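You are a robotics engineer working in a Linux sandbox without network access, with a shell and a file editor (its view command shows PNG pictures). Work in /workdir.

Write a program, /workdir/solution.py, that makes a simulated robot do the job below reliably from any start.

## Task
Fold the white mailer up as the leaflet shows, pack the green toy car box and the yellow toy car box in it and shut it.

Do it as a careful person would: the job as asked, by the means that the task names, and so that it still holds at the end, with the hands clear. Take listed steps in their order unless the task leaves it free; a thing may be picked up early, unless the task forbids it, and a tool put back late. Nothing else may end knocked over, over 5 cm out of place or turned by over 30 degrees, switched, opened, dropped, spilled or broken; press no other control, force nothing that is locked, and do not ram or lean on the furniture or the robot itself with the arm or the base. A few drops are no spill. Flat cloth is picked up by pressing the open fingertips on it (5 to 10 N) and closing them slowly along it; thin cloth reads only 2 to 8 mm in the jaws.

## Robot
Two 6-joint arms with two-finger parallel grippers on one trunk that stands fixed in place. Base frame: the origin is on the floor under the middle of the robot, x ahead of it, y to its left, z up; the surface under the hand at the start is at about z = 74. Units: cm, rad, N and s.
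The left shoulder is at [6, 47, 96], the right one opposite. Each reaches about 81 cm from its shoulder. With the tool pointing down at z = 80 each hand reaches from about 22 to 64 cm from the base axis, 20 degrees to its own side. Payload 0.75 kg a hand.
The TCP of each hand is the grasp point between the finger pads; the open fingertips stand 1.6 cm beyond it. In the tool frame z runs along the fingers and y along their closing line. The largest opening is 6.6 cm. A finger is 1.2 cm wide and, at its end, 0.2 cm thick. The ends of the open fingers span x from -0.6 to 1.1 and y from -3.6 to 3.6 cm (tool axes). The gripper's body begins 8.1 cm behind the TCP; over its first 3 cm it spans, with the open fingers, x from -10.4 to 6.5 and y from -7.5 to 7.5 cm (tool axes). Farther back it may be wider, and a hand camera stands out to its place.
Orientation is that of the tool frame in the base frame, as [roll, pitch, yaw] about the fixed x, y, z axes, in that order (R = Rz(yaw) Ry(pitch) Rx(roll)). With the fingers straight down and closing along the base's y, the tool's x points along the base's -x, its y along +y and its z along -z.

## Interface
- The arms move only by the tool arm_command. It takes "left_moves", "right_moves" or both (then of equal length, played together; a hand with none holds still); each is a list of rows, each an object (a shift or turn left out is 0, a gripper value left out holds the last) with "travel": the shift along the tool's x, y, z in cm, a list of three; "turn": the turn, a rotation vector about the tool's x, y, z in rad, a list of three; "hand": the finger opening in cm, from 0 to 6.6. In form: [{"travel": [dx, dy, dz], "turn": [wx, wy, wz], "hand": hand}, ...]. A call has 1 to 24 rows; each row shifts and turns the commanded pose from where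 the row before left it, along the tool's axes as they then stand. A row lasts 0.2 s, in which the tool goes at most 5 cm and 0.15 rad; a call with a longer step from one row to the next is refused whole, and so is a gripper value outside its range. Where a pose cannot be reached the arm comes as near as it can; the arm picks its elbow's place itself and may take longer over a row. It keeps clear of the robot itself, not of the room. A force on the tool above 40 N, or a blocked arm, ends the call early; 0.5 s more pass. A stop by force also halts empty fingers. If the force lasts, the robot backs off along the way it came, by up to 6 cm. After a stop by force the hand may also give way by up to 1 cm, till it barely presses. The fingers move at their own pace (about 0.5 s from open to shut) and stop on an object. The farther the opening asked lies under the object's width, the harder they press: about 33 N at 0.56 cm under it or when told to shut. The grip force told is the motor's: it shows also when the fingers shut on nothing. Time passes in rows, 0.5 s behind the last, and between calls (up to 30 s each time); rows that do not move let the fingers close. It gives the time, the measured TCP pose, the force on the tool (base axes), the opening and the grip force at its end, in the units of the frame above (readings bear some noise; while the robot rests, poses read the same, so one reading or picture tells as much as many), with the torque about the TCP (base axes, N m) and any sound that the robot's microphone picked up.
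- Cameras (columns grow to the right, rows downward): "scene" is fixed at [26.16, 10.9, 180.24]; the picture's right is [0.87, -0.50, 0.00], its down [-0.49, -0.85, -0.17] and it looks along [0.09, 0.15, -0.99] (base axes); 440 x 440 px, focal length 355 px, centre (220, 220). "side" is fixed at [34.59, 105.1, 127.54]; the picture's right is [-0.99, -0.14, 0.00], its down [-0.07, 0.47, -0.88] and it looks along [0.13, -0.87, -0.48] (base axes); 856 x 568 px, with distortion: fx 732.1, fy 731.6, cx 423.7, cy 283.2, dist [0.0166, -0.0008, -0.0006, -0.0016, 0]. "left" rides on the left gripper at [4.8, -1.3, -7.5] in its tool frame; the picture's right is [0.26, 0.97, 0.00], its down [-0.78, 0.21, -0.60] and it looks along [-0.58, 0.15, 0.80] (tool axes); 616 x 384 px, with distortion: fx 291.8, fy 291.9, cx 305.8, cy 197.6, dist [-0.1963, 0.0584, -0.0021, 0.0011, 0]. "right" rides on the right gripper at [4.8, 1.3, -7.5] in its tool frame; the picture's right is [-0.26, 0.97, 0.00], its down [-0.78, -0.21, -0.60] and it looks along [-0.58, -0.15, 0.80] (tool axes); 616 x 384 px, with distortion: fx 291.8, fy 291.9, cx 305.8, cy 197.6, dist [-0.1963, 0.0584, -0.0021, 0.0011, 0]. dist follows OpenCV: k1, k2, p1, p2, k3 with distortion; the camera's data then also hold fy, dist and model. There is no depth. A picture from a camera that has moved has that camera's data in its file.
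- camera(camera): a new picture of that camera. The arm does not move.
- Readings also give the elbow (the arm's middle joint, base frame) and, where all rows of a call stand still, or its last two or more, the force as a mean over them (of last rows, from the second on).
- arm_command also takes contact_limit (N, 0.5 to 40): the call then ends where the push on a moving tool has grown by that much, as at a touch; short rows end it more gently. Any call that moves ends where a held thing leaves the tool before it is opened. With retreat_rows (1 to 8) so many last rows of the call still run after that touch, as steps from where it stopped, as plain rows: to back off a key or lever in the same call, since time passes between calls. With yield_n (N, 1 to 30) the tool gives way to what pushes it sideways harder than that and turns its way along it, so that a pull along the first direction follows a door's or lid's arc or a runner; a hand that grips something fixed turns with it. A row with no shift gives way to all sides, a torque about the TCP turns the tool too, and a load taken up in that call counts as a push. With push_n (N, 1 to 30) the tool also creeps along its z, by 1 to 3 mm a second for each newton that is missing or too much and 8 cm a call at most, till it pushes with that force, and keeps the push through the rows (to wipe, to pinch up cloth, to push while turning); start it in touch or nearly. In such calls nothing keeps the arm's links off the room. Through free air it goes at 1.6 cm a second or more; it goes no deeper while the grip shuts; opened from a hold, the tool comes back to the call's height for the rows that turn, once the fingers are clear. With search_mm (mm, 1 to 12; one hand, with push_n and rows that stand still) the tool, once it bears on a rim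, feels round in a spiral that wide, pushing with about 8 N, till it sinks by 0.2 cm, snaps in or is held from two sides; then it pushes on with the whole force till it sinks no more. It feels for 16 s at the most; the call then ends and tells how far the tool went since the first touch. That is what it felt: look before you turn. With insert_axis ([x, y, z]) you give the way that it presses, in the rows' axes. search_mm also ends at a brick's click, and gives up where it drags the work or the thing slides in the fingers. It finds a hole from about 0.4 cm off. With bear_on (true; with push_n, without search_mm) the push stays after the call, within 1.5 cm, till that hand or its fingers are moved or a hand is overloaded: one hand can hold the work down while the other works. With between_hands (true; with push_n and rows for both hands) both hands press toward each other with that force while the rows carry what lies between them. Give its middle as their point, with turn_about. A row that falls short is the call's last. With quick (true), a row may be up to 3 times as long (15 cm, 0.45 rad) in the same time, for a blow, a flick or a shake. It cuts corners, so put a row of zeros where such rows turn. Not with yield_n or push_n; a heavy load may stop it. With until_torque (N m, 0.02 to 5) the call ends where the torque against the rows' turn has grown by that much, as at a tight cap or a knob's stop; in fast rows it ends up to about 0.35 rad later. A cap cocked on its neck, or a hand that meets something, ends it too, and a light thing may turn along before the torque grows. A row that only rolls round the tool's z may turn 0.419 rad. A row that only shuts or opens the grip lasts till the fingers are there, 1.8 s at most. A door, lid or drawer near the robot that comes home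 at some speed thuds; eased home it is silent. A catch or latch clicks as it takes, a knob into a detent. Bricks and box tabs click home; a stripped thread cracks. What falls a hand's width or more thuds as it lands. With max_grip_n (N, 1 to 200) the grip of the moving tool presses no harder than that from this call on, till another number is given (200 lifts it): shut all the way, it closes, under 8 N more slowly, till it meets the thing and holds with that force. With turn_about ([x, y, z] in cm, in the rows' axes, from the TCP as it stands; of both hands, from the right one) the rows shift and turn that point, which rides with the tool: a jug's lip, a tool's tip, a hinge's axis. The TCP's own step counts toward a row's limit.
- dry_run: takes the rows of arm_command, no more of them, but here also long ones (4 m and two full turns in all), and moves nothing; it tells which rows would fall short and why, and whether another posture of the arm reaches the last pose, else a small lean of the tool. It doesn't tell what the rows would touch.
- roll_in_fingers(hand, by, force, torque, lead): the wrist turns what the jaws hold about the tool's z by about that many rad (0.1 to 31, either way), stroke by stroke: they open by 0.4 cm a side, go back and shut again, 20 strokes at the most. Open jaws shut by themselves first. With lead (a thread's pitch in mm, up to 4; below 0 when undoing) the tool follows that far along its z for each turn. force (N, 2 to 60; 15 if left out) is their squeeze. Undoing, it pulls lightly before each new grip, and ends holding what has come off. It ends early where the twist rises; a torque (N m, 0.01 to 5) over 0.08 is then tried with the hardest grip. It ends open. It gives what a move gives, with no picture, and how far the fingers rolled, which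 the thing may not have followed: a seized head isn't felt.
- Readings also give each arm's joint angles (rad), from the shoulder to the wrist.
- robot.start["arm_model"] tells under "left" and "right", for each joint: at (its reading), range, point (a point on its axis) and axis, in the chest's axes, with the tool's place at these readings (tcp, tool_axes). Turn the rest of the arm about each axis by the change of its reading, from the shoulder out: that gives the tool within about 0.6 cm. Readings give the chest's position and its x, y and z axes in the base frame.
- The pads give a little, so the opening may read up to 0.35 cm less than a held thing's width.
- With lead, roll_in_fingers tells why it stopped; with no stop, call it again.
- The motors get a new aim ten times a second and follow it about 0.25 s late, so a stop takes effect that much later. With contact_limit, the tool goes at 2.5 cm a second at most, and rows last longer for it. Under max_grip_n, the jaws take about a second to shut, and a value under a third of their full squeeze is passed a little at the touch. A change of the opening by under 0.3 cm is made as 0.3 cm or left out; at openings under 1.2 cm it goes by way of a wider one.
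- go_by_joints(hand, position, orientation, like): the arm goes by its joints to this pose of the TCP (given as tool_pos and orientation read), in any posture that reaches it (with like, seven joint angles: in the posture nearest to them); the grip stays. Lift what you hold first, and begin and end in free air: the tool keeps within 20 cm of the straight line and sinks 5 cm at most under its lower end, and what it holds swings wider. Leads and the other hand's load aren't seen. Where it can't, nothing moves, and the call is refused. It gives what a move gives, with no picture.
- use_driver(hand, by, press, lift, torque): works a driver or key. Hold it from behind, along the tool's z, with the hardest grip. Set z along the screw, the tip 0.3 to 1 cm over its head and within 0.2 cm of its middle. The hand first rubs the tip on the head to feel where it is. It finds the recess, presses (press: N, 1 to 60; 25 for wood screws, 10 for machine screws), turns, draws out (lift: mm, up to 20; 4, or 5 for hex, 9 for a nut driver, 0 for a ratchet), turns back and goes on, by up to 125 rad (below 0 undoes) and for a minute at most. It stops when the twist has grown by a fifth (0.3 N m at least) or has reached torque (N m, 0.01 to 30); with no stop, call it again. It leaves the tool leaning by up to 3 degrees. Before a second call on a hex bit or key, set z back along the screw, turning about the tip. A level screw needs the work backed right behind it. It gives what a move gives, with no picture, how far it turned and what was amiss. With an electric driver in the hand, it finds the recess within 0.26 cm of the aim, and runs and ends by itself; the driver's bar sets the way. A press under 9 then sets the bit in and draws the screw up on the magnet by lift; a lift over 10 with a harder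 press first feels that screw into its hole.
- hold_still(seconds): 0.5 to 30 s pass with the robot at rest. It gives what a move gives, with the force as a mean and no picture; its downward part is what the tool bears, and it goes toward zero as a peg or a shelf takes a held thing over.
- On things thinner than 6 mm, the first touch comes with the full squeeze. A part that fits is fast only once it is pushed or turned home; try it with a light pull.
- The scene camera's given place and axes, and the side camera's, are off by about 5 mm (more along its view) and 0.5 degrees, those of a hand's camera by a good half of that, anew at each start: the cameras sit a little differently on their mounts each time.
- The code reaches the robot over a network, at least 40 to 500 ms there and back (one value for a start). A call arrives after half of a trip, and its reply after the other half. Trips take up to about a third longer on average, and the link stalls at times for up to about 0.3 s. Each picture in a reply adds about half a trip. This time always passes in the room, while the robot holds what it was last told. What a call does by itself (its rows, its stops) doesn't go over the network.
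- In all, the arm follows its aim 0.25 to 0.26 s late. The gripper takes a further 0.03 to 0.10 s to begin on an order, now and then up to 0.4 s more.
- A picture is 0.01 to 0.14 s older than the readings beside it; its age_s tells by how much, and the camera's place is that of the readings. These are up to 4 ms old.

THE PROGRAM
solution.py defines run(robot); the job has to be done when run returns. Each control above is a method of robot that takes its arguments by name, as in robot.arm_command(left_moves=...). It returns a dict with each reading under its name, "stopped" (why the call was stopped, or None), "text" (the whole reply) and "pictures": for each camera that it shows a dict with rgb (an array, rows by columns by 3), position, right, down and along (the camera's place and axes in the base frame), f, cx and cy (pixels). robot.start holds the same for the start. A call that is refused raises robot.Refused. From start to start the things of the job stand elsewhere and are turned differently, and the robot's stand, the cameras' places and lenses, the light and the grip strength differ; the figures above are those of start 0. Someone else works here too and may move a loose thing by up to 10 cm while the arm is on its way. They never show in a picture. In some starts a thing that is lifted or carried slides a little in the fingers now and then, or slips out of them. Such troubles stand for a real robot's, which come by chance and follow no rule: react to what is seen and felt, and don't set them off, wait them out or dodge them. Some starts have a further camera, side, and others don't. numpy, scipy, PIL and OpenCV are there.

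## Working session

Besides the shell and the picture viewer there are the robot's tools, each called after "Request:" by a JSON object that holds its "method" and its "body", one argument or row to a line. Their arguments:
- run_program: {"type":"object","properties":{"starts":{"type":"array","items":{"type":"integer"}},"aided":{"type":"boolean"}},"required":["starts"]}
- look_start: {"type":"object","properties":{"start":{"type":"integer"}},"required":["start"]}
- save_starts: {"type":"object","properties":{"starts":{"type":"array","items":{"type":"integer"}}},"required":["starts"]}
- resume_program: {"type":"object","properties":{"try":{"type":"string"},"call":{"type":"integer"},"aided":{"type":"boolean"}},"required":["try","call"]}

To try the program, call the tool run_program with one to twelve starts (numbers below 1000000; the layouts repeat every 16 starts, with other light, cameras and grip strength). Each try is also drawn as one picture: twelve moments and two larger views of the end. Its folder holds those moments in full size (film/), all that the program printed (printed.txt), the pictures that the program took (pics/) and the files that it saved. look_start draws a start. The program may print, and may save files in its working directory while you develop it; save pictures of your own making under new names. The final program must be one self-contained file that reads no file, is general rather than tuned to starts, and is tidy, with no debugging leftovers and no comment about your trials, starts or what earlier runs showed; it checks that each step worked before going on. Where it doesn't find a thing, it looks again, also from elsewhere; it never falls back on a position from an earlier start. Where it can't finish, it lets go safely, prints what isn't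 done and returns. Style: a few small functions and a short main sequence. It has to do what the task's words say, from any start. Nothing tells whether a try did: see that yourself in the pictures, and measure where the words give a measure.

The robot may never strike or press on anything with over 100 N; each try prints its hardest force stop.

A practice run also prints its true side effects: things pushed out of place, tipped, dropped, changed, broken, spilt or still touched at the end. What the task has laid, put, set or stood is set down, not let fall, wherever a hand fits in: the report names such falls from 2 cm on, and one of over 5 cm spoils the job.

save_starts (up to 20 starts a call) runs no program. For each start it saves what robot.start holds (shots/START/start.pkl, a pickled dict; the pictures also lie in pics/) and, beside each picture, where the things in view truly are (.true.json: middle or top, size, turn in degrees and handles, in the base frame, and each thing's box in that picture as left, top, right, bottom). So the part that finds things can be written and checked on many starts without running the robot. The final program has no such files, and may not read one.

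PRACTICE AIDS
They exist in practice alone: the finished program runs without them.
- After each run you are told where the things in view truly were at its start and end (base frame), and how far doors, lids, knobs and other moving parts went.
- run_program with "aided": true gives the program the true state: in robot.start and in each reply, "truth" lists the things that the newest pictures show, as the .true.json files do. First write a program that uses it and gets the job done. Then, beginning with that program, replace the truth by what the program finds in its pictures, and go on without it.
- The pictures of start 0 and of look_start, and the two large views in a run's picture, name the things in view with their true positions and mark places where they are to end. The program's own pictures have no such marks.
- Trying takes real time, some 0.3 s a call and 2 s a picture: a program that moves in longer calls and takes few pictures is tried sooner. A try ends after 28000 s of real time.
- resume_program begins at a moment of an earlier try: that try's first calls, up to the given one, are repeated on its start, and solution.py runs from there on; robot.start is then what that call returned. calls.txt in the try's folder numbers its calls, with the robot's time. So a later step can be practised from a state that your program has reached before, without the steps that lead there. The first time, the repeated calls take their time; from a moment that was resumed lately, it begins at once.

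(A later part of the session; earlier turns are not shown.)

```bash
cd /workdir; wc -l src/*.py dev/*.py; cat solution.py; cat src/a_core.py
```

```text
   395 src/a_core.py
    44 src/b_model.py
   258 src/c_sight.py
   176 src/d_mailer.py
   252 src/e_fold.py
   155 src/f_pack.py
   111 src/g_lid.py
   233 src/h_main.py
   115 dev/bot.py
    13 dev/cal.py
    28 dev/cal2.py
    93 dev/dv.py
    38 dev/flat.py
    21 dev/fric.py
    28 dev/geom0.py
    46 dev/kin.py
    46 dev/lib.py
   124 dev/mock.py
    19 dev/mont.py
    23 dev/outline.py
     6 dev/qs.py
    19 dev/reach.py
    16 dev/stiff.py
     9 dev/stiff2.py
    14 dev/summ.py
    14 dev/tr.py
  2296 total
import sys; sys.path.insert(0,'/workdir/dev')
from dv import *
import dv
def run(robot):
    b,m=setup(robot,('044_start7','survey2')); L,R=b.arms
    arm=R; side=m.frame.seen_by(arm)
    holder=Holder(m,L,-0.5,4,42)
    at = lambda point, force=None, a=0: side.pose(point, down(ramp(a, [30, 120], [9, 24]), -90), X, OPEN, -Y, force)
    for e in(-1.2,0,1):
        dv.flick(b,arm,holder,at,Crease(np.array([4, -5.4, 0.14]), -Y, Z, 17),6.01,e)
        if b.robot.K['front wall']>5: break
    holder.leave()
    for arm,other in((L,R),(R,L)):
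        b.travel({other:Pose(other.home,other.goal.R),arm:Pose(arm.home,arm.goal.R)})
        holder=hold_inside(m,other); side=m.frame.seen_by(arm)
        at = lambda point, force=None, a=0: side.pose(point, down(ramp(a, [30, 120], [12, 24])), -Y, OPEN, X, force)
        dv.flick(b,arm,holder,at,Crease(np.array([15.61, -0.5, 0.14]), X, Z, 10), 5.7,-1.2 if arm is L else 0)
        holder.leave()
"""Fold the white mailer, pack the two toy car boxes in it and shut it."""
import re
from collections import namedtuple
from contextlib import suppress
from functools import partial

import cv2
import numpy as np
from scipy.ndimage import gaussian_filter, map_coordinates
from scipy.optimize import least_squares
from scipy.spatial.transform import Rotation

TABLE = 74.0
X, Y, Z = np.eye(3)


class Failure(Exception):
    """A step that could not be done."""


# ---------------------------------------------------------------- geometry

def unit(v):
    return np.asarray(v, float) / np.linalg.norm(v)


def turn(axis, degrees):
    return cv2.Rodrigues(np.asarray(axis, float) * np.radians(degrees))[0]


def rotvec(R):
    return Rotation.from_matrix(R).as_rotvec()


def spin(vector):
    return cv2.Rodrigues(np.asarray(vector, float))[0]


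def aim(fingers, camera):
    """Tool axes with the fingers along one direction and the hand's camera toward another."""
    z = unit(fingers)
    y = unit(np.cross(z, camera))
    return np.column_stack([np.cross(y, z), y, z])


def camera_axes(picture):
    return Rotation.from_matrix(np.column_stack([picture[key] for key in ("right", "down", "along")])).as_matrix()


class Frame:
    """Axes on the table: u to the mailer's right, v to its back, w up; `side` -1 mirrors u."""

    def __init__(self, x, y, yaw, side=1):
        self.place, self.side = np.array([x, y, yaw], float), side
        self.origin = np.array([x, y, TABLE])
        self.axes = turn(Z, yaw) @ np.diag([side, 1.0, 1.0])

    def __call__(self, point):
        return self.origin + np.asarray(point, float) @ self.axes.T

    def local(self, point):
        return (point - self.origin) @ self.axes

    def seen_by(self, arm):
        """The same axes with u pointing to that arm's side."""
        return Frame(*self.place, arm.side)

    def pose(self, point, fingers, camera, grip=0.0, finger=None, force=None):
        """Fingertips at a point; with `finger`, the one that lies that way is put there."""
        R = aim(self.axes @ fingers, self.axes @ camera)
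        tip = self(point)
        if finger is not None:
            tip = tip - R[:, 1] * np.sign(R[:, 1] @ self.axes @ finger) * grip / 2
        return Pose(tip, R, grip, None if force is None else self.axes @ force)


def down(lean, toward=0.0):
    """Direction of fingers whose hand leans by `lean` degrees, to u (toward = 0) or to v (90)."""
    return -turn(Z, toward) @ turn(Y, lean) @ Z


# ---------------------------------------------------------------- arms

SHOULDER = np.array([6.0, -47.0, 96.0])
JOINT_AXES = [Z, Y, Y, Z, Y, Z]
LINKS = np.array([[0, 0, 0], [5.955, 0, 30], [0, 0, 30], [0, 0, 0], [0, 0, 0], [0, 0, 19.97]])
JOINT_LOW = np.array([-3.054, -1.815, 0.035, -3.054, -1.833, -3.054])
JOINT_HIGH = np.array([3.054, 1.222, 3.107, 3.054, 2.199, 3.054])
POSTURE = np.array([0.8, 0.5, 1.2, 0, 1.5, 0])          # the wrist's usual branch
FLIPPED = POSTURE * [1, 1, 1, 1, -1, 1]
STIFFNESS = np.array([85, 300, 250, 30, 66, 20.0])      # N m / rad
SAG = np.radians([0, 2.35, 1.4, 3, 5, 0])               # per unit of gravity load
FRICTION = np.radians([0.22, 0, 0.3, 0.13, 0.15, 0.25])
LOAD_FRICTION = np.radians([0, 1.3, 1.0, 0, 0, 0])
TIP = 1.6                                               # fingertips beyond the TCP
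OPEN = 6.6
FINGER = np.array([[x * k, y, z] for k in (1, -1) for x, y, z in [   # corners, from the tip of its pad
    (0.6, 0, 0), (0.6, 0.25, 0), (2.9, 0.4, -6.3), (2.9, 2.7, -6.3), (2, 0.6, -9.3), (2, 2.7, -9.3)]])
PALM = np.array([[x, y * k, z] for k in (1, -1) for x, y, z in [     # corners, from the fingertips
    (1.8, 7.5, -9.3), (-1.8, 7.5, -9.3), (1.8, 7.5, -12), (-1.8, 7.5, -12), (6.5, 2.5, -8.8), (6.5, 2.5, -11.2),
    (-10.4, 2.3, -11), (-10.4, 2.3, -15.5), (-6, 2.3, -11)]])
CUBE = np.array([[x, y, z] for x in (1, -1) for y in (1, -1) for z in (1, -1)])
PLATFORM = 16.9, 83.0                                   # face and top of the robot's own base

# Fingertips, tool axes, opening and the push wanted there; with a posture, the way there goes by the joints.
Pose = namedtuple("Pose", "tip R grip force posture", defaults=(None, None, None))


def chain(q):
    """TCP pose of the right arm, with the place and axis of each joint."""
    p, R, places, axes = SHOULDER, np.eye(3), [], []
    for angle, axis, link in zip(q, JOINT_AXES, LINKS):
        places.append(p)
        axes.append(R @ axis)
        R = R @ spin(axis * angle)
        p = p + R @ link
    return p, R, np.array(places), np.array(axes)


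def solve_chain(p, R, near):
    """Joint angles of the right arm for a TCP pose, in the posture nearest to `near`."""
    wrist = p - R @ LINKS[5] - SHOULDER
    upper, fore, kink = np.linalg.norm(LINKS[1]), LINKS[2, 2], np.arctan2(LINKS[1, 0], LINKS[1, 2])
    bend = np.arccos(np.clip((wrist @ wrist - upper ** 2 - fore ** 2) / (2 * upper * fore), -1, 1))
    waist = np.arctan2(wrist[1], wrist[0])
    lift = np.arctan2(np.hypot(*wrist[:2]), wrist[2]) - np.arctan2(fore * np.sin(bend), upper + fore * np.cos(bend))
    W = (spin(Z * waist) @ spin(Y * (lift + bend))).T @ R
    roll, pitch, twist = np.arctan2(W[1, 2], W[0, 2]), np.arccos(np.clip(W[2, 2], -1, 1)), np.arctan2(W[2, 1], -W[2, 0])
    options = [np.array([waist, lift - kink, bend + kink, roll + k * np.pi, pitch * (1 - 2 * k), twist + k * np.pi])
               for k in (0, 1)]
    options = [near + (q - near + np.pi) % (2 * np.pi) - np.pi for q in options]
    return min(options, key=lambda q: np.abs(q - near) @ [0, 0, 0, 1, 3, 0.3])


class Arm:
    """One arm: where its fingertips truly are, and what to command to bring them somewhere.

    The left arm is the mirror image of the right one. `offset` holds the errors of the joint
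    readings; sag, friction and the wanted push are fed forward through the joints' stiffness.
    """

    def __init__(self, name, reply):
        self.name = name
        self.side = 1 if name == "right" else -1
        self.mirror = np.diag([1.0, self.side, 1.0])
        self.home = np.array([36, 5 - 22 * self.side, TABLE + 14])
        self.offset = np.zeros(6)
        self.mount = np.zeros(6)
        self.bias = np.zeros(6)
        self.slip = np.zeros(6)
        self.push = np.zeros(3)
        self.read(reply)
        self.resync()
        (p, R), picture = self.read_pose, reply["pictures"][name]
        self.lens_axes, self.lens_place = R.T @ camera_axes(picture), R.T @ (picture["position"] - p)

    def forward(self, q):
        p, R = chain(q)[:2]
        return self.mirror @ p, self.mirror @ R @ self.mirror

    def inverse(self, p, R, near):
        return solve_chain(self.mirror @ p, self.mirror @ R @ self.mirror, near)

    def read(self, reply):
        get = lambda key: np.array(reply[f"{self.name}_{key}"], float)
        self.read_pose = get("tool_pos"), Rotation.from_euler("xyz", get("orientation")).as_matrix()
        self.q = np.delete(get("joint angles"), 2)
        exact = self.inverse(*self.read_pose, self.q)
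        if np.abs(exact - self.q).max() < 0.01:
            self.q = exact
        self.force, self.moment = get("contact_force"), get("moment")
        self.width, self.squeeze = float(get("width")), float(get("gripper_force"))

    def true_pose(self, q):
        p, R = self.forward(q + self.offset)
        return Pose(p + TIP * R[:, 2], R)

    @property
    def now(self):
        return self.true_pose(self.q)

    @property
    def goal(self):
        return self.true_pose(self.aimed)

    def lens(self, q):
        """Axes and place of the hand's camera."""
        p, R = self.forward(q + self.offset)
        return R @ spin(self.mount[:3]) @ self.lens_axes, p + R @ (self.lens_place + self.mount[3:])

    def hulls(self):
        """Corners of the arm's parts: both fingers, then the rest."""
        (tip, R), joints = self.now[:2], chain(self.q + self.offset)[2] @ self.mirror
        fingers = [tip + (FINGER + self.width / 2 * Y) * [1, k, 1] @ R.T for k in (1, -1)]
        line = [*joints[1:4], tip - 12 * R[:, 2]]
        return fingers + [tip + PALM @ R.T] + [np.r_[a + 3.3 * CUBE, b + 3.3 * CUBE] for a, b in zip(line, line[1:])]

    @property
    def posture(self):
        """The branch that the wrist is in now."""
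        return self.aimed * [1, 1, 1, 0.9, 1, 0]

    def joints_for(self, pose, near):
        return self.inverse(pose.tip - TIP * pose.R[:, 2], pose.R, near + self.offset) - self.offset

    def lead(self, q, slip, push):
        """How far the command has to run ahead of the joints."""
        p, R, places, axes = chain(q)
        lever = lambda point: np.cross(axes, point - places)
        joint = np.arange(6)
        load = -(0.5 * (joint < 2) * lever(places[2])[:, 2] + (joint < 3) * lever(places[3])[:, 2]
                 + np.cross(axes, R @ [-1, 0, 9])[:, 2]) / 100
        torque = lever(p + TIP * R[:, 2]) @ (self.mirror @ push) / 100
        return -SAG * load + slip * (FRICTION + LOAD_FRICTION * np.abs(load)) + torque / STIFFNESS

    def resync(self):
        """Estimate the commanded pose from the readings, as needed after a stopped call."""
        p, R, places, axes = chain(self.q)
        torque = np.cross(axes, p - places) @ (self.mirror @ self.force) / 100
        torque += axes @ (self.side * self.mirror @ self.moment)
        self.aimed, self.slip, self.bias, self.push = self.q, np.zeros(6), np.zeros(6), np.zeros(3)
        self.command = self.q + self.lead(self.q, self.slip, self.push) - torque / STIFFNESS

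    def learn(self):
        """In free air, take up what is left between aim and reading."""
        rest = self.command - self.q - self.lead(self.q, self.slip, self.push)
        if np.abs(rest).max() > 0.03:
            self.resync()
        else:
            self.bias, self.aimed = rest, self.q

    def rows_needed(self, last, goal, speed):
        (q, _, push), start = last, self.true_pose(last[0])
        rows = [np.linalg.norm(goal.tip - start.tip) / (0.2 * speed), np.linalg.norm(rotvec(start.R.T @ goal.R)) / 0.1,
                np.linalg.norm(push - (0 if goal.force is None else goal.force)) / max(5, speed - 10)]
        if goal.posture is not None:
            rows.append(np.abs(self.joints_for(goal, goal.posture) - q) @ [14, 14, 12, 7.5, 7.5, 7.5])
        return max(1, int(np.ceil(max(rows) - 1e-6)))

    def leg(self, last, goal, count):
        """Joint angles, opening and push for `count` rows from the last ones to a pose."""
        (q0, _, push0), start = last, self.true_pose(last[0])
        push1 = np.zeros(3) if goal.force is None else np.asarray(goal.force, float)
        q, swing, track = q0, rotvec(start.R.T @ goal.R), []
        for t in np.arange(1, count + 1) / count:
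            if goal.posture is None:
                q = self.joints_for(Pose(start.tip + t * (goal.tip - start.tip), start.R @ spin(t * swing)), q)
            else:
                q = q0 + t * (self.joints_for(goal, goal.posture) - q0)
            if 2.98 < abs(q[5]) < 3.2:
                q[5] = np.sign(q[5]) * 2.98
            if not within_reach(q):
                raise Failure(f"the {self.name} arm cannot reach {goal.tip.round()}")
            track.append((q, goal.grip, push0 + t * (push1 - push0)))
        return track

    def row(self, q, grip, push):
        """The next row of arm_command, which brings the joints to q."""
        self.slip = np.clip(self.slip + (q - self.aimed) / 0.0015, -1, 1)
        p0, R0 = self.forward(self.command)
        self.aimed, self.push = q, push
        p1, R1 = self.forward(q + self.bias + self.lead(q, self.slip, push))
        shift, swing = p1 - p0, rotvec(R0.T @ R1)
        share = 1 / max(1, np.linalg.norm(shift) / 4.9, np.linalg.norm(swing) / 0.147)
        self.command = self.inverse(p0 + share * shift, R0 @ spin(share * swing), q)
        row = {"travel": (share * R0.T @ shift).tolist(), "turn": (share * swing).tolist()}
        return row if grip is None else dict(row, hand=float(grip))


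def within_reach(q, margin=0.05):
    return bool((q > JOINT_LOW + margin).all() and (q < JOINT_HIGH - margin).all() and q[2] > 0.4)


def clear_of_platform(pose):
    corners = pose.tip + np.r_[PALM, FINGER + 3.3 * Y, -FINGER * [1, 1, -1] - 3.3 * Y] @ pose.R.T
    return bool(((corners[:, 0] > PLATFORM[0] + 2) | (corners[:, 2] > PLATFORM[1] + 3.5)).all())


class Rig:
    """Both arms of the robot, moved by way points of their true fingertips."""

    def __init__(self, robot):
        self.robot = robot
        self.left, self.right = Arm("left", robot.start), Arm("right", robot.start)
        self.arms = self.left, self.right
        scene = robot.start["pictures"]["scene"]
        self.scene_pose = camera_axes(scene), np.array(scene["position"], float)
        self.reply, self.clicks = robot.start, 0

    def move(self, ways, speed=15.0, go_on=lambda: True):
        """Move each arm of `ways` through its poses, the arms keeping step.

        Card that slides off a finger reads as a lost grip and stops the call, so a way is resumed a few times.
        """
        ways, patience = {arm: [way] if isinstance(way, Pose) else list(way) for arm, way in ways.items()}, 4
        while True:
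            tracks, legs = self.plan(ways, speed)
            row = self.play(tracks)
            if row is None:
                return
            short = "out of reach" in self.reply["text"]
            if short and all(np.linalg.norm(arm.now.tip - way[-1].tip) < 0.8 for arm, way in ways.items()):
                return
            patience -= 1 if "left the tool" in self.reply["text"] else 2
            if patience < 0 or not go_on():
                raise Failure(f"a move was cut short ({self.reply['stopped'] or 'out of reach'})")
            ways = {arm: way[min(legs[row] + short, len(way) - 1):] for arm, way in ways.items()}

    def plan(self, ways, speed):
        """Joint angles, opening and push of each arm for each row, and the way point that each row heads for."""
        tracks, legs = {arm: [(arm.aimed, None, arm.push)] for arm in ways}, []
        for k in range(max(map(len, ways.values()))):
            goals = {arm: way[min(k, len(way) - 1)] for arm, way in ways.items()}
            count = max(arm.rows_needed(tracks[arm][-1], goal, speed) for arm, goal in goals.items())
            legs += [k] * count
            for arm, goal in goals.items():
                tracks[arm] += arm.leg(tracks[arm][-1], goal, count)
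        return {arm: track[1:] for arm, track in tracks.items()}, legs

    def play(self, tracks):
        """Send the tracks; gives the row at which they were stopped, or None."""
        for start in range(0, len(next(iter(tracks.values()))), 24):
            moves = {f"{arm.name}_moves": [arm.row(*step) for step in track[start:start + 24]]
                     for arm, track in tracks.items()}
            if not self.send(tracks, **moves):
                row = re.search(r"in row (\d+)|: row (\d+)", self.reply["text"])
                return start + (max(int(row[1] or row[2]) - 1, 0) if row else 0)
        return None

    def send(self, arms, **arguments):
        """One call of arm_command; False if it ended early."""
        try:
            reply = self.robot.arm_command(**arguments)
        except self.robot.Refused as refusal:
            for arm in arms:
                arm.resync()
            raise Failure(f"a move was refused ({refusal})") from refusal
        for arm in self.arms:
            arm.read(reply)
        self.reply, self.clicks = reply, self.clicks + str(reply.get("heard")).count("click")
        whole = not reply["stopped"] and "out of reach" not in reply["text"]
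        for arm in () if whole else arms:
            arm.resync()
        return whole

    def swing(self, poses, posture=POSTURE):
        """Go by the joints to poses in free air."""
        self.move({arm: pose._replace(posture=posture) for arm, pose in poses.items()})

    def travel(self, poses, clear=12.0, exact=True, posture=POSTURE, before_descent=None):
        """Rise to `clear` above the table, go over to the poses and come down; wide turns are made at the side."""
        high = lambda pose: Pose(np.r_[pose.tip[:2], max(pose.tip[2], TABLE + clear)], pose.R, pose.grip)
        low = {arm: high(arm.goal) for arm in poses if arm.goal.tip[2] < TABLE + clear - 0.3}
        if low:
            self.move(low)
        turning = [arm for arm, pose in poses.items() if np.abs(arm.joints_for(pose, posture) - arm.aimed).max() > 0.8]
        if turning:
            self.move({arm: Pose(arm.home, arm.goal.R, posture=arm.posture) for arm in turning})
            self.swing({arm: Pose(arm.home, poses[arm].R, poses[arm].grip) for arm in turning}, posture)
        self.swing({arm: high(pose) for arm, pose in poses.items()}, posture)
        for arm in poses:
            arm.learn()
        if before_descent:
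            before_descent()
        if exact:
            self.move(poses)
            self.settle(poses, 0.25)

    def settle(self, poses, tolerance=0.12):
        """Move to poses in free air and correct until the fingertips are there."""
        for _ in range(3):
            poses = {arm: pose for arm, pose in poses.items() if np.linalg.norm(arm.now.tip - pose.tip) > tolerance}
            if not poses:
                break
            for arm in poses:
                arm.learn()
            self.move(poses)

    def insist(self, arm, pose):
        """Against a load, aim beyond a pose by what the fingertips fell short."""
        extra = np.zeros(3)
        for _ in range(2):
            extra = np.clip(extra + pose.tip - arm.now.tip, -1.5, 1.5)
            if self.play(self.plan({arm: [pose._replace(tip=pose.tip + extra)]}, 3)[0]) is not None:
                break

    def grip(self, arm, width, squeeze=200):
        self.send([arm], **{f"{arm.name}_moves": [{"hand": float(width)}]}, max_grip_n=squeeze)

    def look(self, arm=None):
        """A new view from a hand's camera, or from the scene camera."""
        name = arm.name if arm else "scene"
        picture = self.robot.camera(camera=name)["pictures"][name]
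        hulls = [hull for other in self.arms for hull in other.hulls()[:2 if other is arm else None]]
        return View(picture, *(arm.lens(arm.q) if arm else self.scene_pose), hulls)
```

```bash
cd /workdir; cat src/e_fold.py
```

```text
# ---------------------------------------------------------------- folding

class Crease(namedtuple("Crease", "at out up length")):
    """A fold line through `at`; its flap lies along `out` and folds toward `up`."""

    def along(self, angle):
        return np.cos(np.radians(angle)) * self.out + np.sin(np.radians(angle)) * self.up

    def point(self, angle, radius, behind=0.0):
        return self.at + radius * self.along(angle) - behind * self.along(angle + 90)

    def resistance(self, angle, radius):
        """The push that holds the flap at an angle."""
        bend = np.radians(min(angle, 17 + (angle - 17) / 3))
        return 1.5 * self.length * bend / radius * self.along(angle + 90)


def steps(start, end, step=10):
    return np.linspace(start, end, int(np.ceil(abs(end - start) / step)) + 1)[1:]


def ramp(x, xs, ys):
    return float(np.interp(x, xs, ys))


class Holder:
    """Shut fingers that pin the card to the table and push back against the other hand."""

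    def __init__(self, mailer, arm, u, v, lean, push=22.0, camera=-Y, clear=5, rise=2.0, look=True):
        self.rig, self.frame, self.arm, self.rise = mailer.rig, mailer.frame, arm, rise
        at = lambda w, force=None: self.frame.seen_by(arm).pose([u, v, w], down(lean), camera, force=force)
        self.pose = at(CARD + 0.05, -push * Z)
        self.rig.travel({arm: at(1.2)}, clear, before_descent=mailer.confirm if look else None)
        self.rig.move({arm: self.pose}, speed=2)

    def against(self, arm, path, speed):
        back = lambda pose: self.pose.force - (0 if pose.force is None else 0.7 * pose.force * [1, 1, 0])
        self.rig.move({arm: path, self.arm: [self.pose._replace(force=back(pose)) for pose in path]}, speed=speed)

    def leave(self):
        self.rig.move({self.arm: self.pose._replace(force=-3 * Z)})
        tip, R = self.arm.now[:2]
        away = tip + self.rise * Z - 12 * unit(R[:, 2] * [1, 1, 0])
        self.rig.move({self.arm: [Pose(tip + 0.3 * Z - (self.rise - 2) * R[:, 2], R), Pose(away, R)]})


def hold_inside(mailer, arm):
    return Holder(mailer, arm, 1.5, -1.3, 22, camera=Y + 0.5 * X, clear=9, rise=9.5)


def flick(rig, arm, holder, at, crease, width, effort):
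    """Raise a flap that lies flat; gives its crease as felt.

    One open finger is set on the table and drawn against the flap's free edge, carries the edge up
    by friction and lets it go, so that the flap stands off the table.
    """
    foot, preload = crease.at * [1, 1, 0] + width * crease.out, 11.0 + 2.5 * effort
    felt = lambda: (arm.now.tip - at(foot).tip) @ holder.frame.seen_by(arm).axes
    rig.travel({arm: at(foot + 0.9 * crease.out + 3 * Z)}, clear=8)
    rig.move({arm: at(foot + 0.9 * crease.out + 0.8 * Z)}, speed=5)
    rig.move({arm: at(foot + 0.9 * crease.out, -4 * Z)}, speed=2)
    floor = np.clip(felt()[2], -0.4, 0.4) * Z
    holder.against(arm, [at(foot + floor + (1 - t) * 0.9 * crease.out, -t * preload * crease.out - 2.5 * Z)
                         for t in np.linspace(0.2, 1, 5)], speed=3)
    crease = crease._replace(at=crease.at + floor + np.clip(felt() @ crease.out, -0.5, 0.5) * crease.out)
    holder.against(arm, [at(crease.point(a, width - 0.1, 0.1), -preload * crease.along(a)) for a in (28, 60)], speed=20)
    holder.against(arm, [at(crease.point(60, width + 0.5)), at(crease.point(35, width + 1.5))], speed=8)
    return crease


def push_path(at, crease, width, start, end, reach=1.5):
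    """The finger gets in behind a flap that stands off the table and pushes it on."""
    path = []
    for angle in steps(start, end):
        radius = width - ramp(angle, [0, 50], [0.1, reach])
        force = crease.resistance(angle, radius) - ramp(angle, [10, 50], [4, 0]) * crease.along(angle)
        path.append(at(crease.point(angle, radius, 0.14), force, angle))
    return path


def fold_front_wall(mailer, effort, angle=162):
    """Card springs back, so this wall, like each flap, is folded far past upright."""
    rig, arm, width = mailer.rig, mailer.rig.right, 6.01
    side = mailer.frame.seen_by(arm)
    holder = Holder(mailer, rig.left, -0.5, 4, 42)
    at = lambda point, force=None, a=0: side.pose(point, down(ramp(a, [30, 120], [9, 24]), -90), X, OPEN, -Y, force)
    wall = flick(rig, arm, holder, at, Crease(np.array([4, -5.4, 0.14]), -Y, Z, 17), width, effort)
    rig.move({arm: [at(wall.point(15, width + 1.2)), at(wall.point(3, width + 0.9))]}, speed=6)
    path = push_path(at, wall, width, 0, angle)
    holder.against(arm, [at(wall.point(3, width), 3 * Y)] + path, speed=6)
    rig.insist(arm, path[-1])
    holder.against(arm, push_path(at, wall, width, angle, 110) + [at(wall.point(80, r), a=100) for r in (4.5, 9)], speed=8)
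    holder.leave()


def on_ear(side, wall, angle, grip=0.0, shift=0 * X, force=None):
    """Jaws on the back wall's ear, with the wall at an angle."""
    bend, slant = (ramp(angle, [0, 45, 90, 120, 150], ys) for ys in ([50, 36, 4, -27, -49], [0, 22, 33, 21, -3]))
    ear, held = (Crease(wall.point(a, 4.2), X, wall.along(a + 90), 5.6) for a in (angle, min(angle, 150)))
    upright = wall.along(min(angle, 150))
    fingers = -np.cos(np.radians(slant)) * held.along(bend) - np.sin(np.radians(slant)) * upright
    return side.pose(ear.point(bend, 1.7, 0.14) + shift, fingers, -upright, grip, held.along(bend - 90), force)


def take_ear(mailer, start, effort):
    """Take the back wall's right ear between the jaws; gives the wall's crease as felt."""
    rig, arm = mailer.rig, mailer.rig.right
    side, wall = mailer.frame.seen_by(arm), Crease(np.array([8.49, 5.4, 0.14]), Y, Z, 17)
    if start > 0:
        rig.travel({arm: on_ear(side, wall, start, 5, 6 * X + Z)}, clear=9, before_descent=mailer.confirm)
        rig.move({arm: [on_ear(side, wall, start, grip) for grip in (5, 1.3)]}, speed=4)
        rig.grip(arm, 0, 25)
    else:
        holder = Holder(mailer, rig.left, 1, 8.4, 40)
        at = lambda point, force=None: side.pose(point, down(15), -Y, OPEN, X, force)
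        ear = flick(rig, arm, holder, at, Crease(np.array([8.49, 8.4, 0.14]), X, Z, 5.6), 4.91, effort)
        wall = wall._replace(at=ear.at - 3 * Y)
        jaws = lambda grip, *shift: on_ear(side, wall, 0, grip, np.array(shift))
        rig.move({arm: [jaws(4, 4.6, -0.8, 1), jaws(4, 4.4, -0.8, -1.1)]}, speed=8)
        holder.against(arm, [jaws(4, 1.8, -0.6, -1.1), jaws(4, 0, 0, 0), jaws(1.3, 0, 0, 0)], speed=4)
        rig.grip(arm, 0, 25)
        holder.leave()
    if not 0.08 < arm.width < 0.6:
        raise Failure("the ear is not between the jaws")
    return wall


def fold_back_wall(mailer, effort, angle=158):
    """Turn the back wall by its ear; the holding hand changes its place before the lid comes over."""
    rig, arm = mailer.rig, mailer.rig.right
    start = mailer.angle("back wall") * (mailer.angle("back wall") > 12)
    side, wall = mailer.frame.seen_by(arm), take_ear(mailer, start, effort)
    eased = lambda a, b: [on_ear(side, wall, a) for a in steps(a, b)]

    def turned(a, b, press):
        force = lambda a: wall.resistance(a, 4.2) - ramp(a, [50, 90, 120, 153], press) * wall.along(a)
        return [on_ear(side, wall, a, force=force(a)) for a in steps(a, b)]

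    if start < 45:
        holder = Holder(mailer, rig.left, 2, -2.3, 42, push=25, camera=Y, look=False)
        holder.against(arm, turned(start, 85, [2, 2, 2, 2]) + eased(85, 45), speed=6)
        holder.leave()
    holder = Holder(mailer, rig.left, 14.2, -1, 42, push=25, look=False)
    path = turned(max(start, 45), angle, [3, 12, 9, 2])
    holder.against(arm, path, speed=6)
    rig.insist(arm, path[-1])
    holder.against(arm, eased(angle, 88), speed=6)
    rig.grip(arm, 2.5)
    rig.move({arm: on_ear(side, wall, 88, 2.5, 6 * X + 2 * Z)})
    holder.leave()


def fold_ear(rig, arm, holder, end, angle=163):
    """Sweep the front (end = -1) or back (1) ear in with shut fingers, low enough to pass under the lid's wing."""
    side = holder.frame.seen_by(arm)
    ear = Crease(np.array([8.49, 5.6 * end, 1.3]), X, -end * Y, 5.6)
    camera = Y if end > 0 else 0.5 * Z - Y
    at = lambda point, a=0, force=None: side.pose(point, down(50, ramp(a, [60, 140], [0, -12 * end])), camera, force=force)

    def swept(a):
        behind = 0.27 + 0.5 * abs(np.cos(np.radians(a)))
        return at(ear.point(a, 3.3, behind), a, ear.resistance(a, 3.3))

    path = [swept(a) for a in steps(-15, angle, 15)]
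    rig.travel({arm: at([11.5, 12.5 * end, 1.3] + 5 * X + 3 * Z)}, clear=8)
    holder.against(arm, [at([11, 12.5 * end, 1.3])] + path, speed=8)
    rig.insist(arm, path[-1])
    holder.against(arm, path[-2:-7:-1] + [at([18, 2 * end, 4])], speed=8)


def stand_wall(rig, arm, holder, end, angle, effort):
    """Push the front (end = -1) or back (1) wall, which leans out at an angle, upright from outside."""
    side, outside = holder.frame.seen_by(arm), 6.7 + 5.5 / np.tan(np.radians(np.clip(angle, 55, 78)))
    at = lambda u, v, w=2.6, force=None: side.pose([u, v * end, w], down(52, 25 * end), end * Y, force=force)
    rig.travel({arm: at(17, outside - 1.5, 6)}, clear=8, posture=POSTURE if end > 0 else FLIPPED)
    holder.against(arm, [at(12, outside), at(6.5, outside - 0.5), at(6.5, 5.8 - 0.4 * effort, force=-4 * end * Y)], speed=8)
    holder.against(arm, [at(6.5, 7.8), at(12, 7.8), at(17, 7, 6)], speed=12)


def side_points(outer, inner, reach, behind=0.14):
    """A point on the inner wall, `reach` from its hinge, with the outer wall and the roll at these angles."""
    wall = Crease(np.array([8.83, 0, 0.14]), X, Z, 11)
    top = wall.point(outer, 6.12) + 0.66 * wall.along(outer + inner / 2)
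    return wall._replace(at=top).point(outer + inner, reach, behind)


def raise_side(rig, arm, holder, effort):
    """Crease the inner wall and lift the outer wall with it."""
    side = holder.frame.seen_by(arm)
    at = lambda point, force=None, a=0: side.pose(point, down(ramp(a, [30, 120], [12, 24])), -Y, OPEN, X, force)
    flap = flick(rig, arm, holder, at, Crease(np.array([15.61, -0.5, 0.14]), X, Z, 10), 5.7, effort)
    rig.move({arm: [at(flap.point(15, 6.9)), at(flap.point(3, 6.6))]}, speed=6)
    shift = flap.at - [15.61, 0, 0.14]
    path = push_path(at, flap, 5.7, 0, 50)
    path += [at(side_points(a, b, 4.2) + shift, flap.resistance(a + b, 6), a + b) for a, b in ((5, 65), (15, 80), (25, 90), (35, 100))]
    holder.against(arm, [at(flap.point(3, 5.7), -3 * X)] + path, speed=6)
    holder.against(arm, [path[-2], path[-3], at([18.5, -0.5, 8], a=120), at([20, -0.5, 13], a=120)], speed=8)


def on_side(side, point, lean, grip, force=None, finger=-X):
    """Jaws across a side wall, with the inner finger (or another) at a point."""
    v, forward = ramp(lean, [5, 16], [-0.6, -2.4]), ramp(lean, [5, 16, 30], [16, 13, 10])
    pose = side.pose(np.array(point) + v * Y, turn(Y, lean) @ turn(X, forward) @ -Z, -Y, grip or 0, finger, force)
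    return pose._replace(grip=grip)


def roll_side(rig, arm, holder):
    """One fingertip rolls the inner wall over the ears while the other backs the outer wall; then both pinch them."""
    jaws = partial(on_side, holder.frame.seen_by(arm))

    def astride(outer, inner, reach, height):
        a = side_points(outer, inner, reach)
        b = Crease(np.array([8.83, 0, 0.14]), X, Z, 11).point(outer, height, 0.14)
        return jaws(a, np.degrees(np.arctan2(a[2] - b[2], b[0] - a[0])), np.linalg.norm(a - b), -Z)

    rig.move({arm: [jaws([24, 0, 11], 30, 0), jaws([23.5, 0, 1.5], 35, 0)]})
    path = [jaws(side_points(a, b, reach), 35, grip, -X) for a, b, reach, grip in
            ((10, 45, 4, 0), (20, 60, 3.7, 1), (30, 75, 3.5, 3), (45, 85, 3.5, 5), (60, 90, 3.5, 6), (68, 95, 3.5, 5.4))]
    holder.against(arm, [jaws([20, 0, 2.3], 35, 0)] + path, speed=5)
    holder.against(arm, [astride(*row) for row in ((75, 100, 3.5, 4.3), (88, 110, 3.6, 3.3), (89, 125, 3.9, 2.6))], speed=3)
    holder.leave()
    path = [jaws([9, 0, w], lean, 4, -2 * Z, X) for w, lean in ((1.6, 12), (1.1, 2))]
    path += [jaws([9, 0, 1.15], lean, grip, None, X) for lean, grip in ((-1, 3.4), (-4, 2.8), (-2, 2.2), (0, 1.7), (2, 1.3))]
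    rig.move({arm: [astride(89, 138, 4.2, 2)] + path}, speed=2)
    rig.move({arm: jaws([8.5, 0, 1.2], 4, 0)})
    rig.grip(arm, 0)
    if not 0.6 < arm.width < 1.4:
        raise Failure("the inner wall did not come against the outer wall")


def latch_side(rig, arm, side, clicks):
    """Slide the pinching jaws down, which leads the tabs into their slots, and press the wall's top till they click."""
    jaws, wall = partial(on_side, side), side.local(arm.now.tip)[0]
    rig.grip(arm, 0, 8)
    rig.move({arm: [jaws([wall, 0, w], lean, None, -push * Z) for w, lean, push in ((1.1, 4, 12), (0.8, 1, 18), (0.5, -3, 18))]}, speed=1)
    rig.move({arm: jaws([wall, 0, 0.7], 2, None, -2 * Z)}, speed=2)
    wall = side.local(arm.now.tip)[0]
    rig.grip(arm, 2.8)
    over = lambda w, grip=0.35, force=None: jaws([wall - 0.15, -1.3, w], 2, grip, force, 0 * X)
    rig.move({arm: [over(3.5, 2.8), over(7.8, 2.8)]}, speed=8)
    rig.move({arm: over(7.3)}, speed=2)
    if arm.width > 0.6:
        raise Failure("the side wall does not stay down")
    for push in (20, 24, 28):
        rig.settle({arm: over(7.3)})
        rig.move({arm: [over(6.5), over(6.35, force=-push * Z)]}, speed=2)
        rig.move({arm: [over(6.4, force=-2 * Z), over(7.3)]}, speed=2)
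        if rig.clicks >= clicks + 2:
            break
    rig.move({arm: [over(8.5), jaws([wall + 9, -2, 10], 2, 0)]}, speed=8)
```

Request:
{"method": "resume_program", "body": {
  "try": "044_start7",
  "call": 130,
  "aided": true
}}

```text
start 7: the program ran to its end; ended at 471 s after 79 calls; force stops 0; side effects: none; picture: runs/045_start7/film.png
truly, at the start (base frame, cm): white mailer middle [36.8, 15.8, 74.1], turned -125.0 degrees; green toy car box middle [31.9, 47.9, 74.9], turned 26.0 degrees; white mailer inside top [37.1, 15.6, 74.3], turned -125.0 degrees; yellow toy car box middle [46.4, -10.4, 74.9], turned -20.0 degrees; white mailer right inner wall middle [26.2, 0.5, 74.1], turned to 0.0 degrees (shut 90.0, open 0.0); white mailer right wall top middle [28.1, 3.2, 74.1], turned to 0.0 degrees (shut 90.0, open 0.0); white mailer right outer wall middle [30.0, 6.0, 74.1], turned to -0.0 degrees (shut 90.0, open 0.0); white mailer right back ear middle [37.4, 2.1, 74.1], turned to 0.0 degrees (shut 90.0, open 0.0); white mailer right front ear middle [23.8, 11.6, 74.1], turned to -0.0 degrees (shut 90.0, open 0.0); white mailer left front ear middle [36.2, 29.5, 74.1], turned to -0.0 degrees (shut 90.0, open 0.0); white mailer left inner wall middle [47.4, 31.1, 74.1], turned to 0.0 degrees (shut 90.0, open 0.0); white mailer left wall top middle [45.5, 28.4, 74.1], turned to 0.0 degrees (shut 90.0, open 0.0); white mailer right lid wing middle [44.9, -1.9, 74.1], turned to 0.0 degrees (shut 90.0, open 0.0); white mailer left outer wall middle [43.6, 25.6, 74.1], turned to -0.0 degrees (shut 90.0, open 0.0); white mailer back wall middle [43.7, 11.0, 74.1], turned to -0.0 degrees (shut 90.0, open 0.0); white mailer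 front wall middle [29.9, 20.6, 74.1], turned to 0.0 degrees (shut 90.0, open 0.0)
truly, at the end (base frame, cm): white mailer middle [37.2, 4.8, 74.2], turned -90.0 degrees; green toy car box middle [31.9, 47.9, 74.9], turned 26.0 degrees; white mailer inside top [37.6, 4.8, 74.3], turned -90.0 degrees; yellow toy car box middle [49.8, -26.1, 74.9], turned -11.0 degrees; white mailer right inner wall middle [37.1, -13.7, 75.0], turned to 15.8 degrees (shut 90.0, open 0.0); white mailer right wall top middle [37.1, -10.5, 74.2], turned to 0.2 degrees (shut 90.0, open 0.0); white mailer right outer wall middle [37.1, -7.1, 74.2], turned to 0.0 degrees (shut 90.0, open 0.0); white mailer left inner wall middle [37.3, 23.3, 75.1], turned to 12.8 degrees (shut 90.0, open 0.0); white mailer left wall top middle [37.3, 20.1, 74.2], turned to 4.3 degrees (shut 90.0, open 0.0); white mailer right front ear middle [29.0, -6.0, 75.2], turned to 0.0 degrees (shut 90.0, open 0.0); white mailer left outer wall middle [37.3, 16.7, 74.2], turned to 0.0 degrees (shut 90.0, open 0.0); white mailer left front ear middle [29.2, 15.7, 75.2], turned to 0.0 degrees (shut 90.0, open 0.0); white mailer right back ear middle [45.5, -6.1, 74.2], turned to 0.1 degrees (shut 90.0, open 0.0); white mailer left back ear middle [45.6, 15.6, 74.2], turned to 0.1 degrees (shut 90.0, open 0.0); white mailer front wall middle [29.0, 4.9, 75.3], turned to 21.4 degrees (shut 90.0, open 0.0); white mailer back wall middle [45.7, 4.8, 74.2], turned to -0.0 degrees (shut 90.0, open 0.0)
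truly, parts that move: white mailer right inner wall turns from 90 (shut) to 0 (open) degrees: 0 at the start, 0 to 26.4 on the way, 15.8 at the end; white mailer right wall top turns from 90 (shut) to 0 (open) degrees: 0 at the start, 0 to 11.9 on the way, 0.2 at the end; white mailer right outer wall turns from 90 (shut) to 0 (open) degrees: -0 at the start, -0 to 0.1 on the way, 0 at the end; white mailer right back ear turns from 90 (shut) to 0 (open) degrees: 0 at the start, 0 to 0.1 on the way, 0.1 at the end; white mailer right front ear turns from 90 (shut) to 0 (open) degrees: -0 at the start, -0 to -0 on the way, 0 at the end; white mailer left front ear turns from 90 (shut) to 0 (open) degrees: -0 at the start, -0 to -0 on the way, 0 at the end; white mailer left inner wall turns from 90 (shut) to 0 (open) degrees: 0 at the start, 0 to 31.7 on the way, 12.8 at the end; white mailer left wall top turns from 90 (shut) to 0 (open) degrees: 0 at the start, 0 to 16.5 on the way, 4.3 at the end
```

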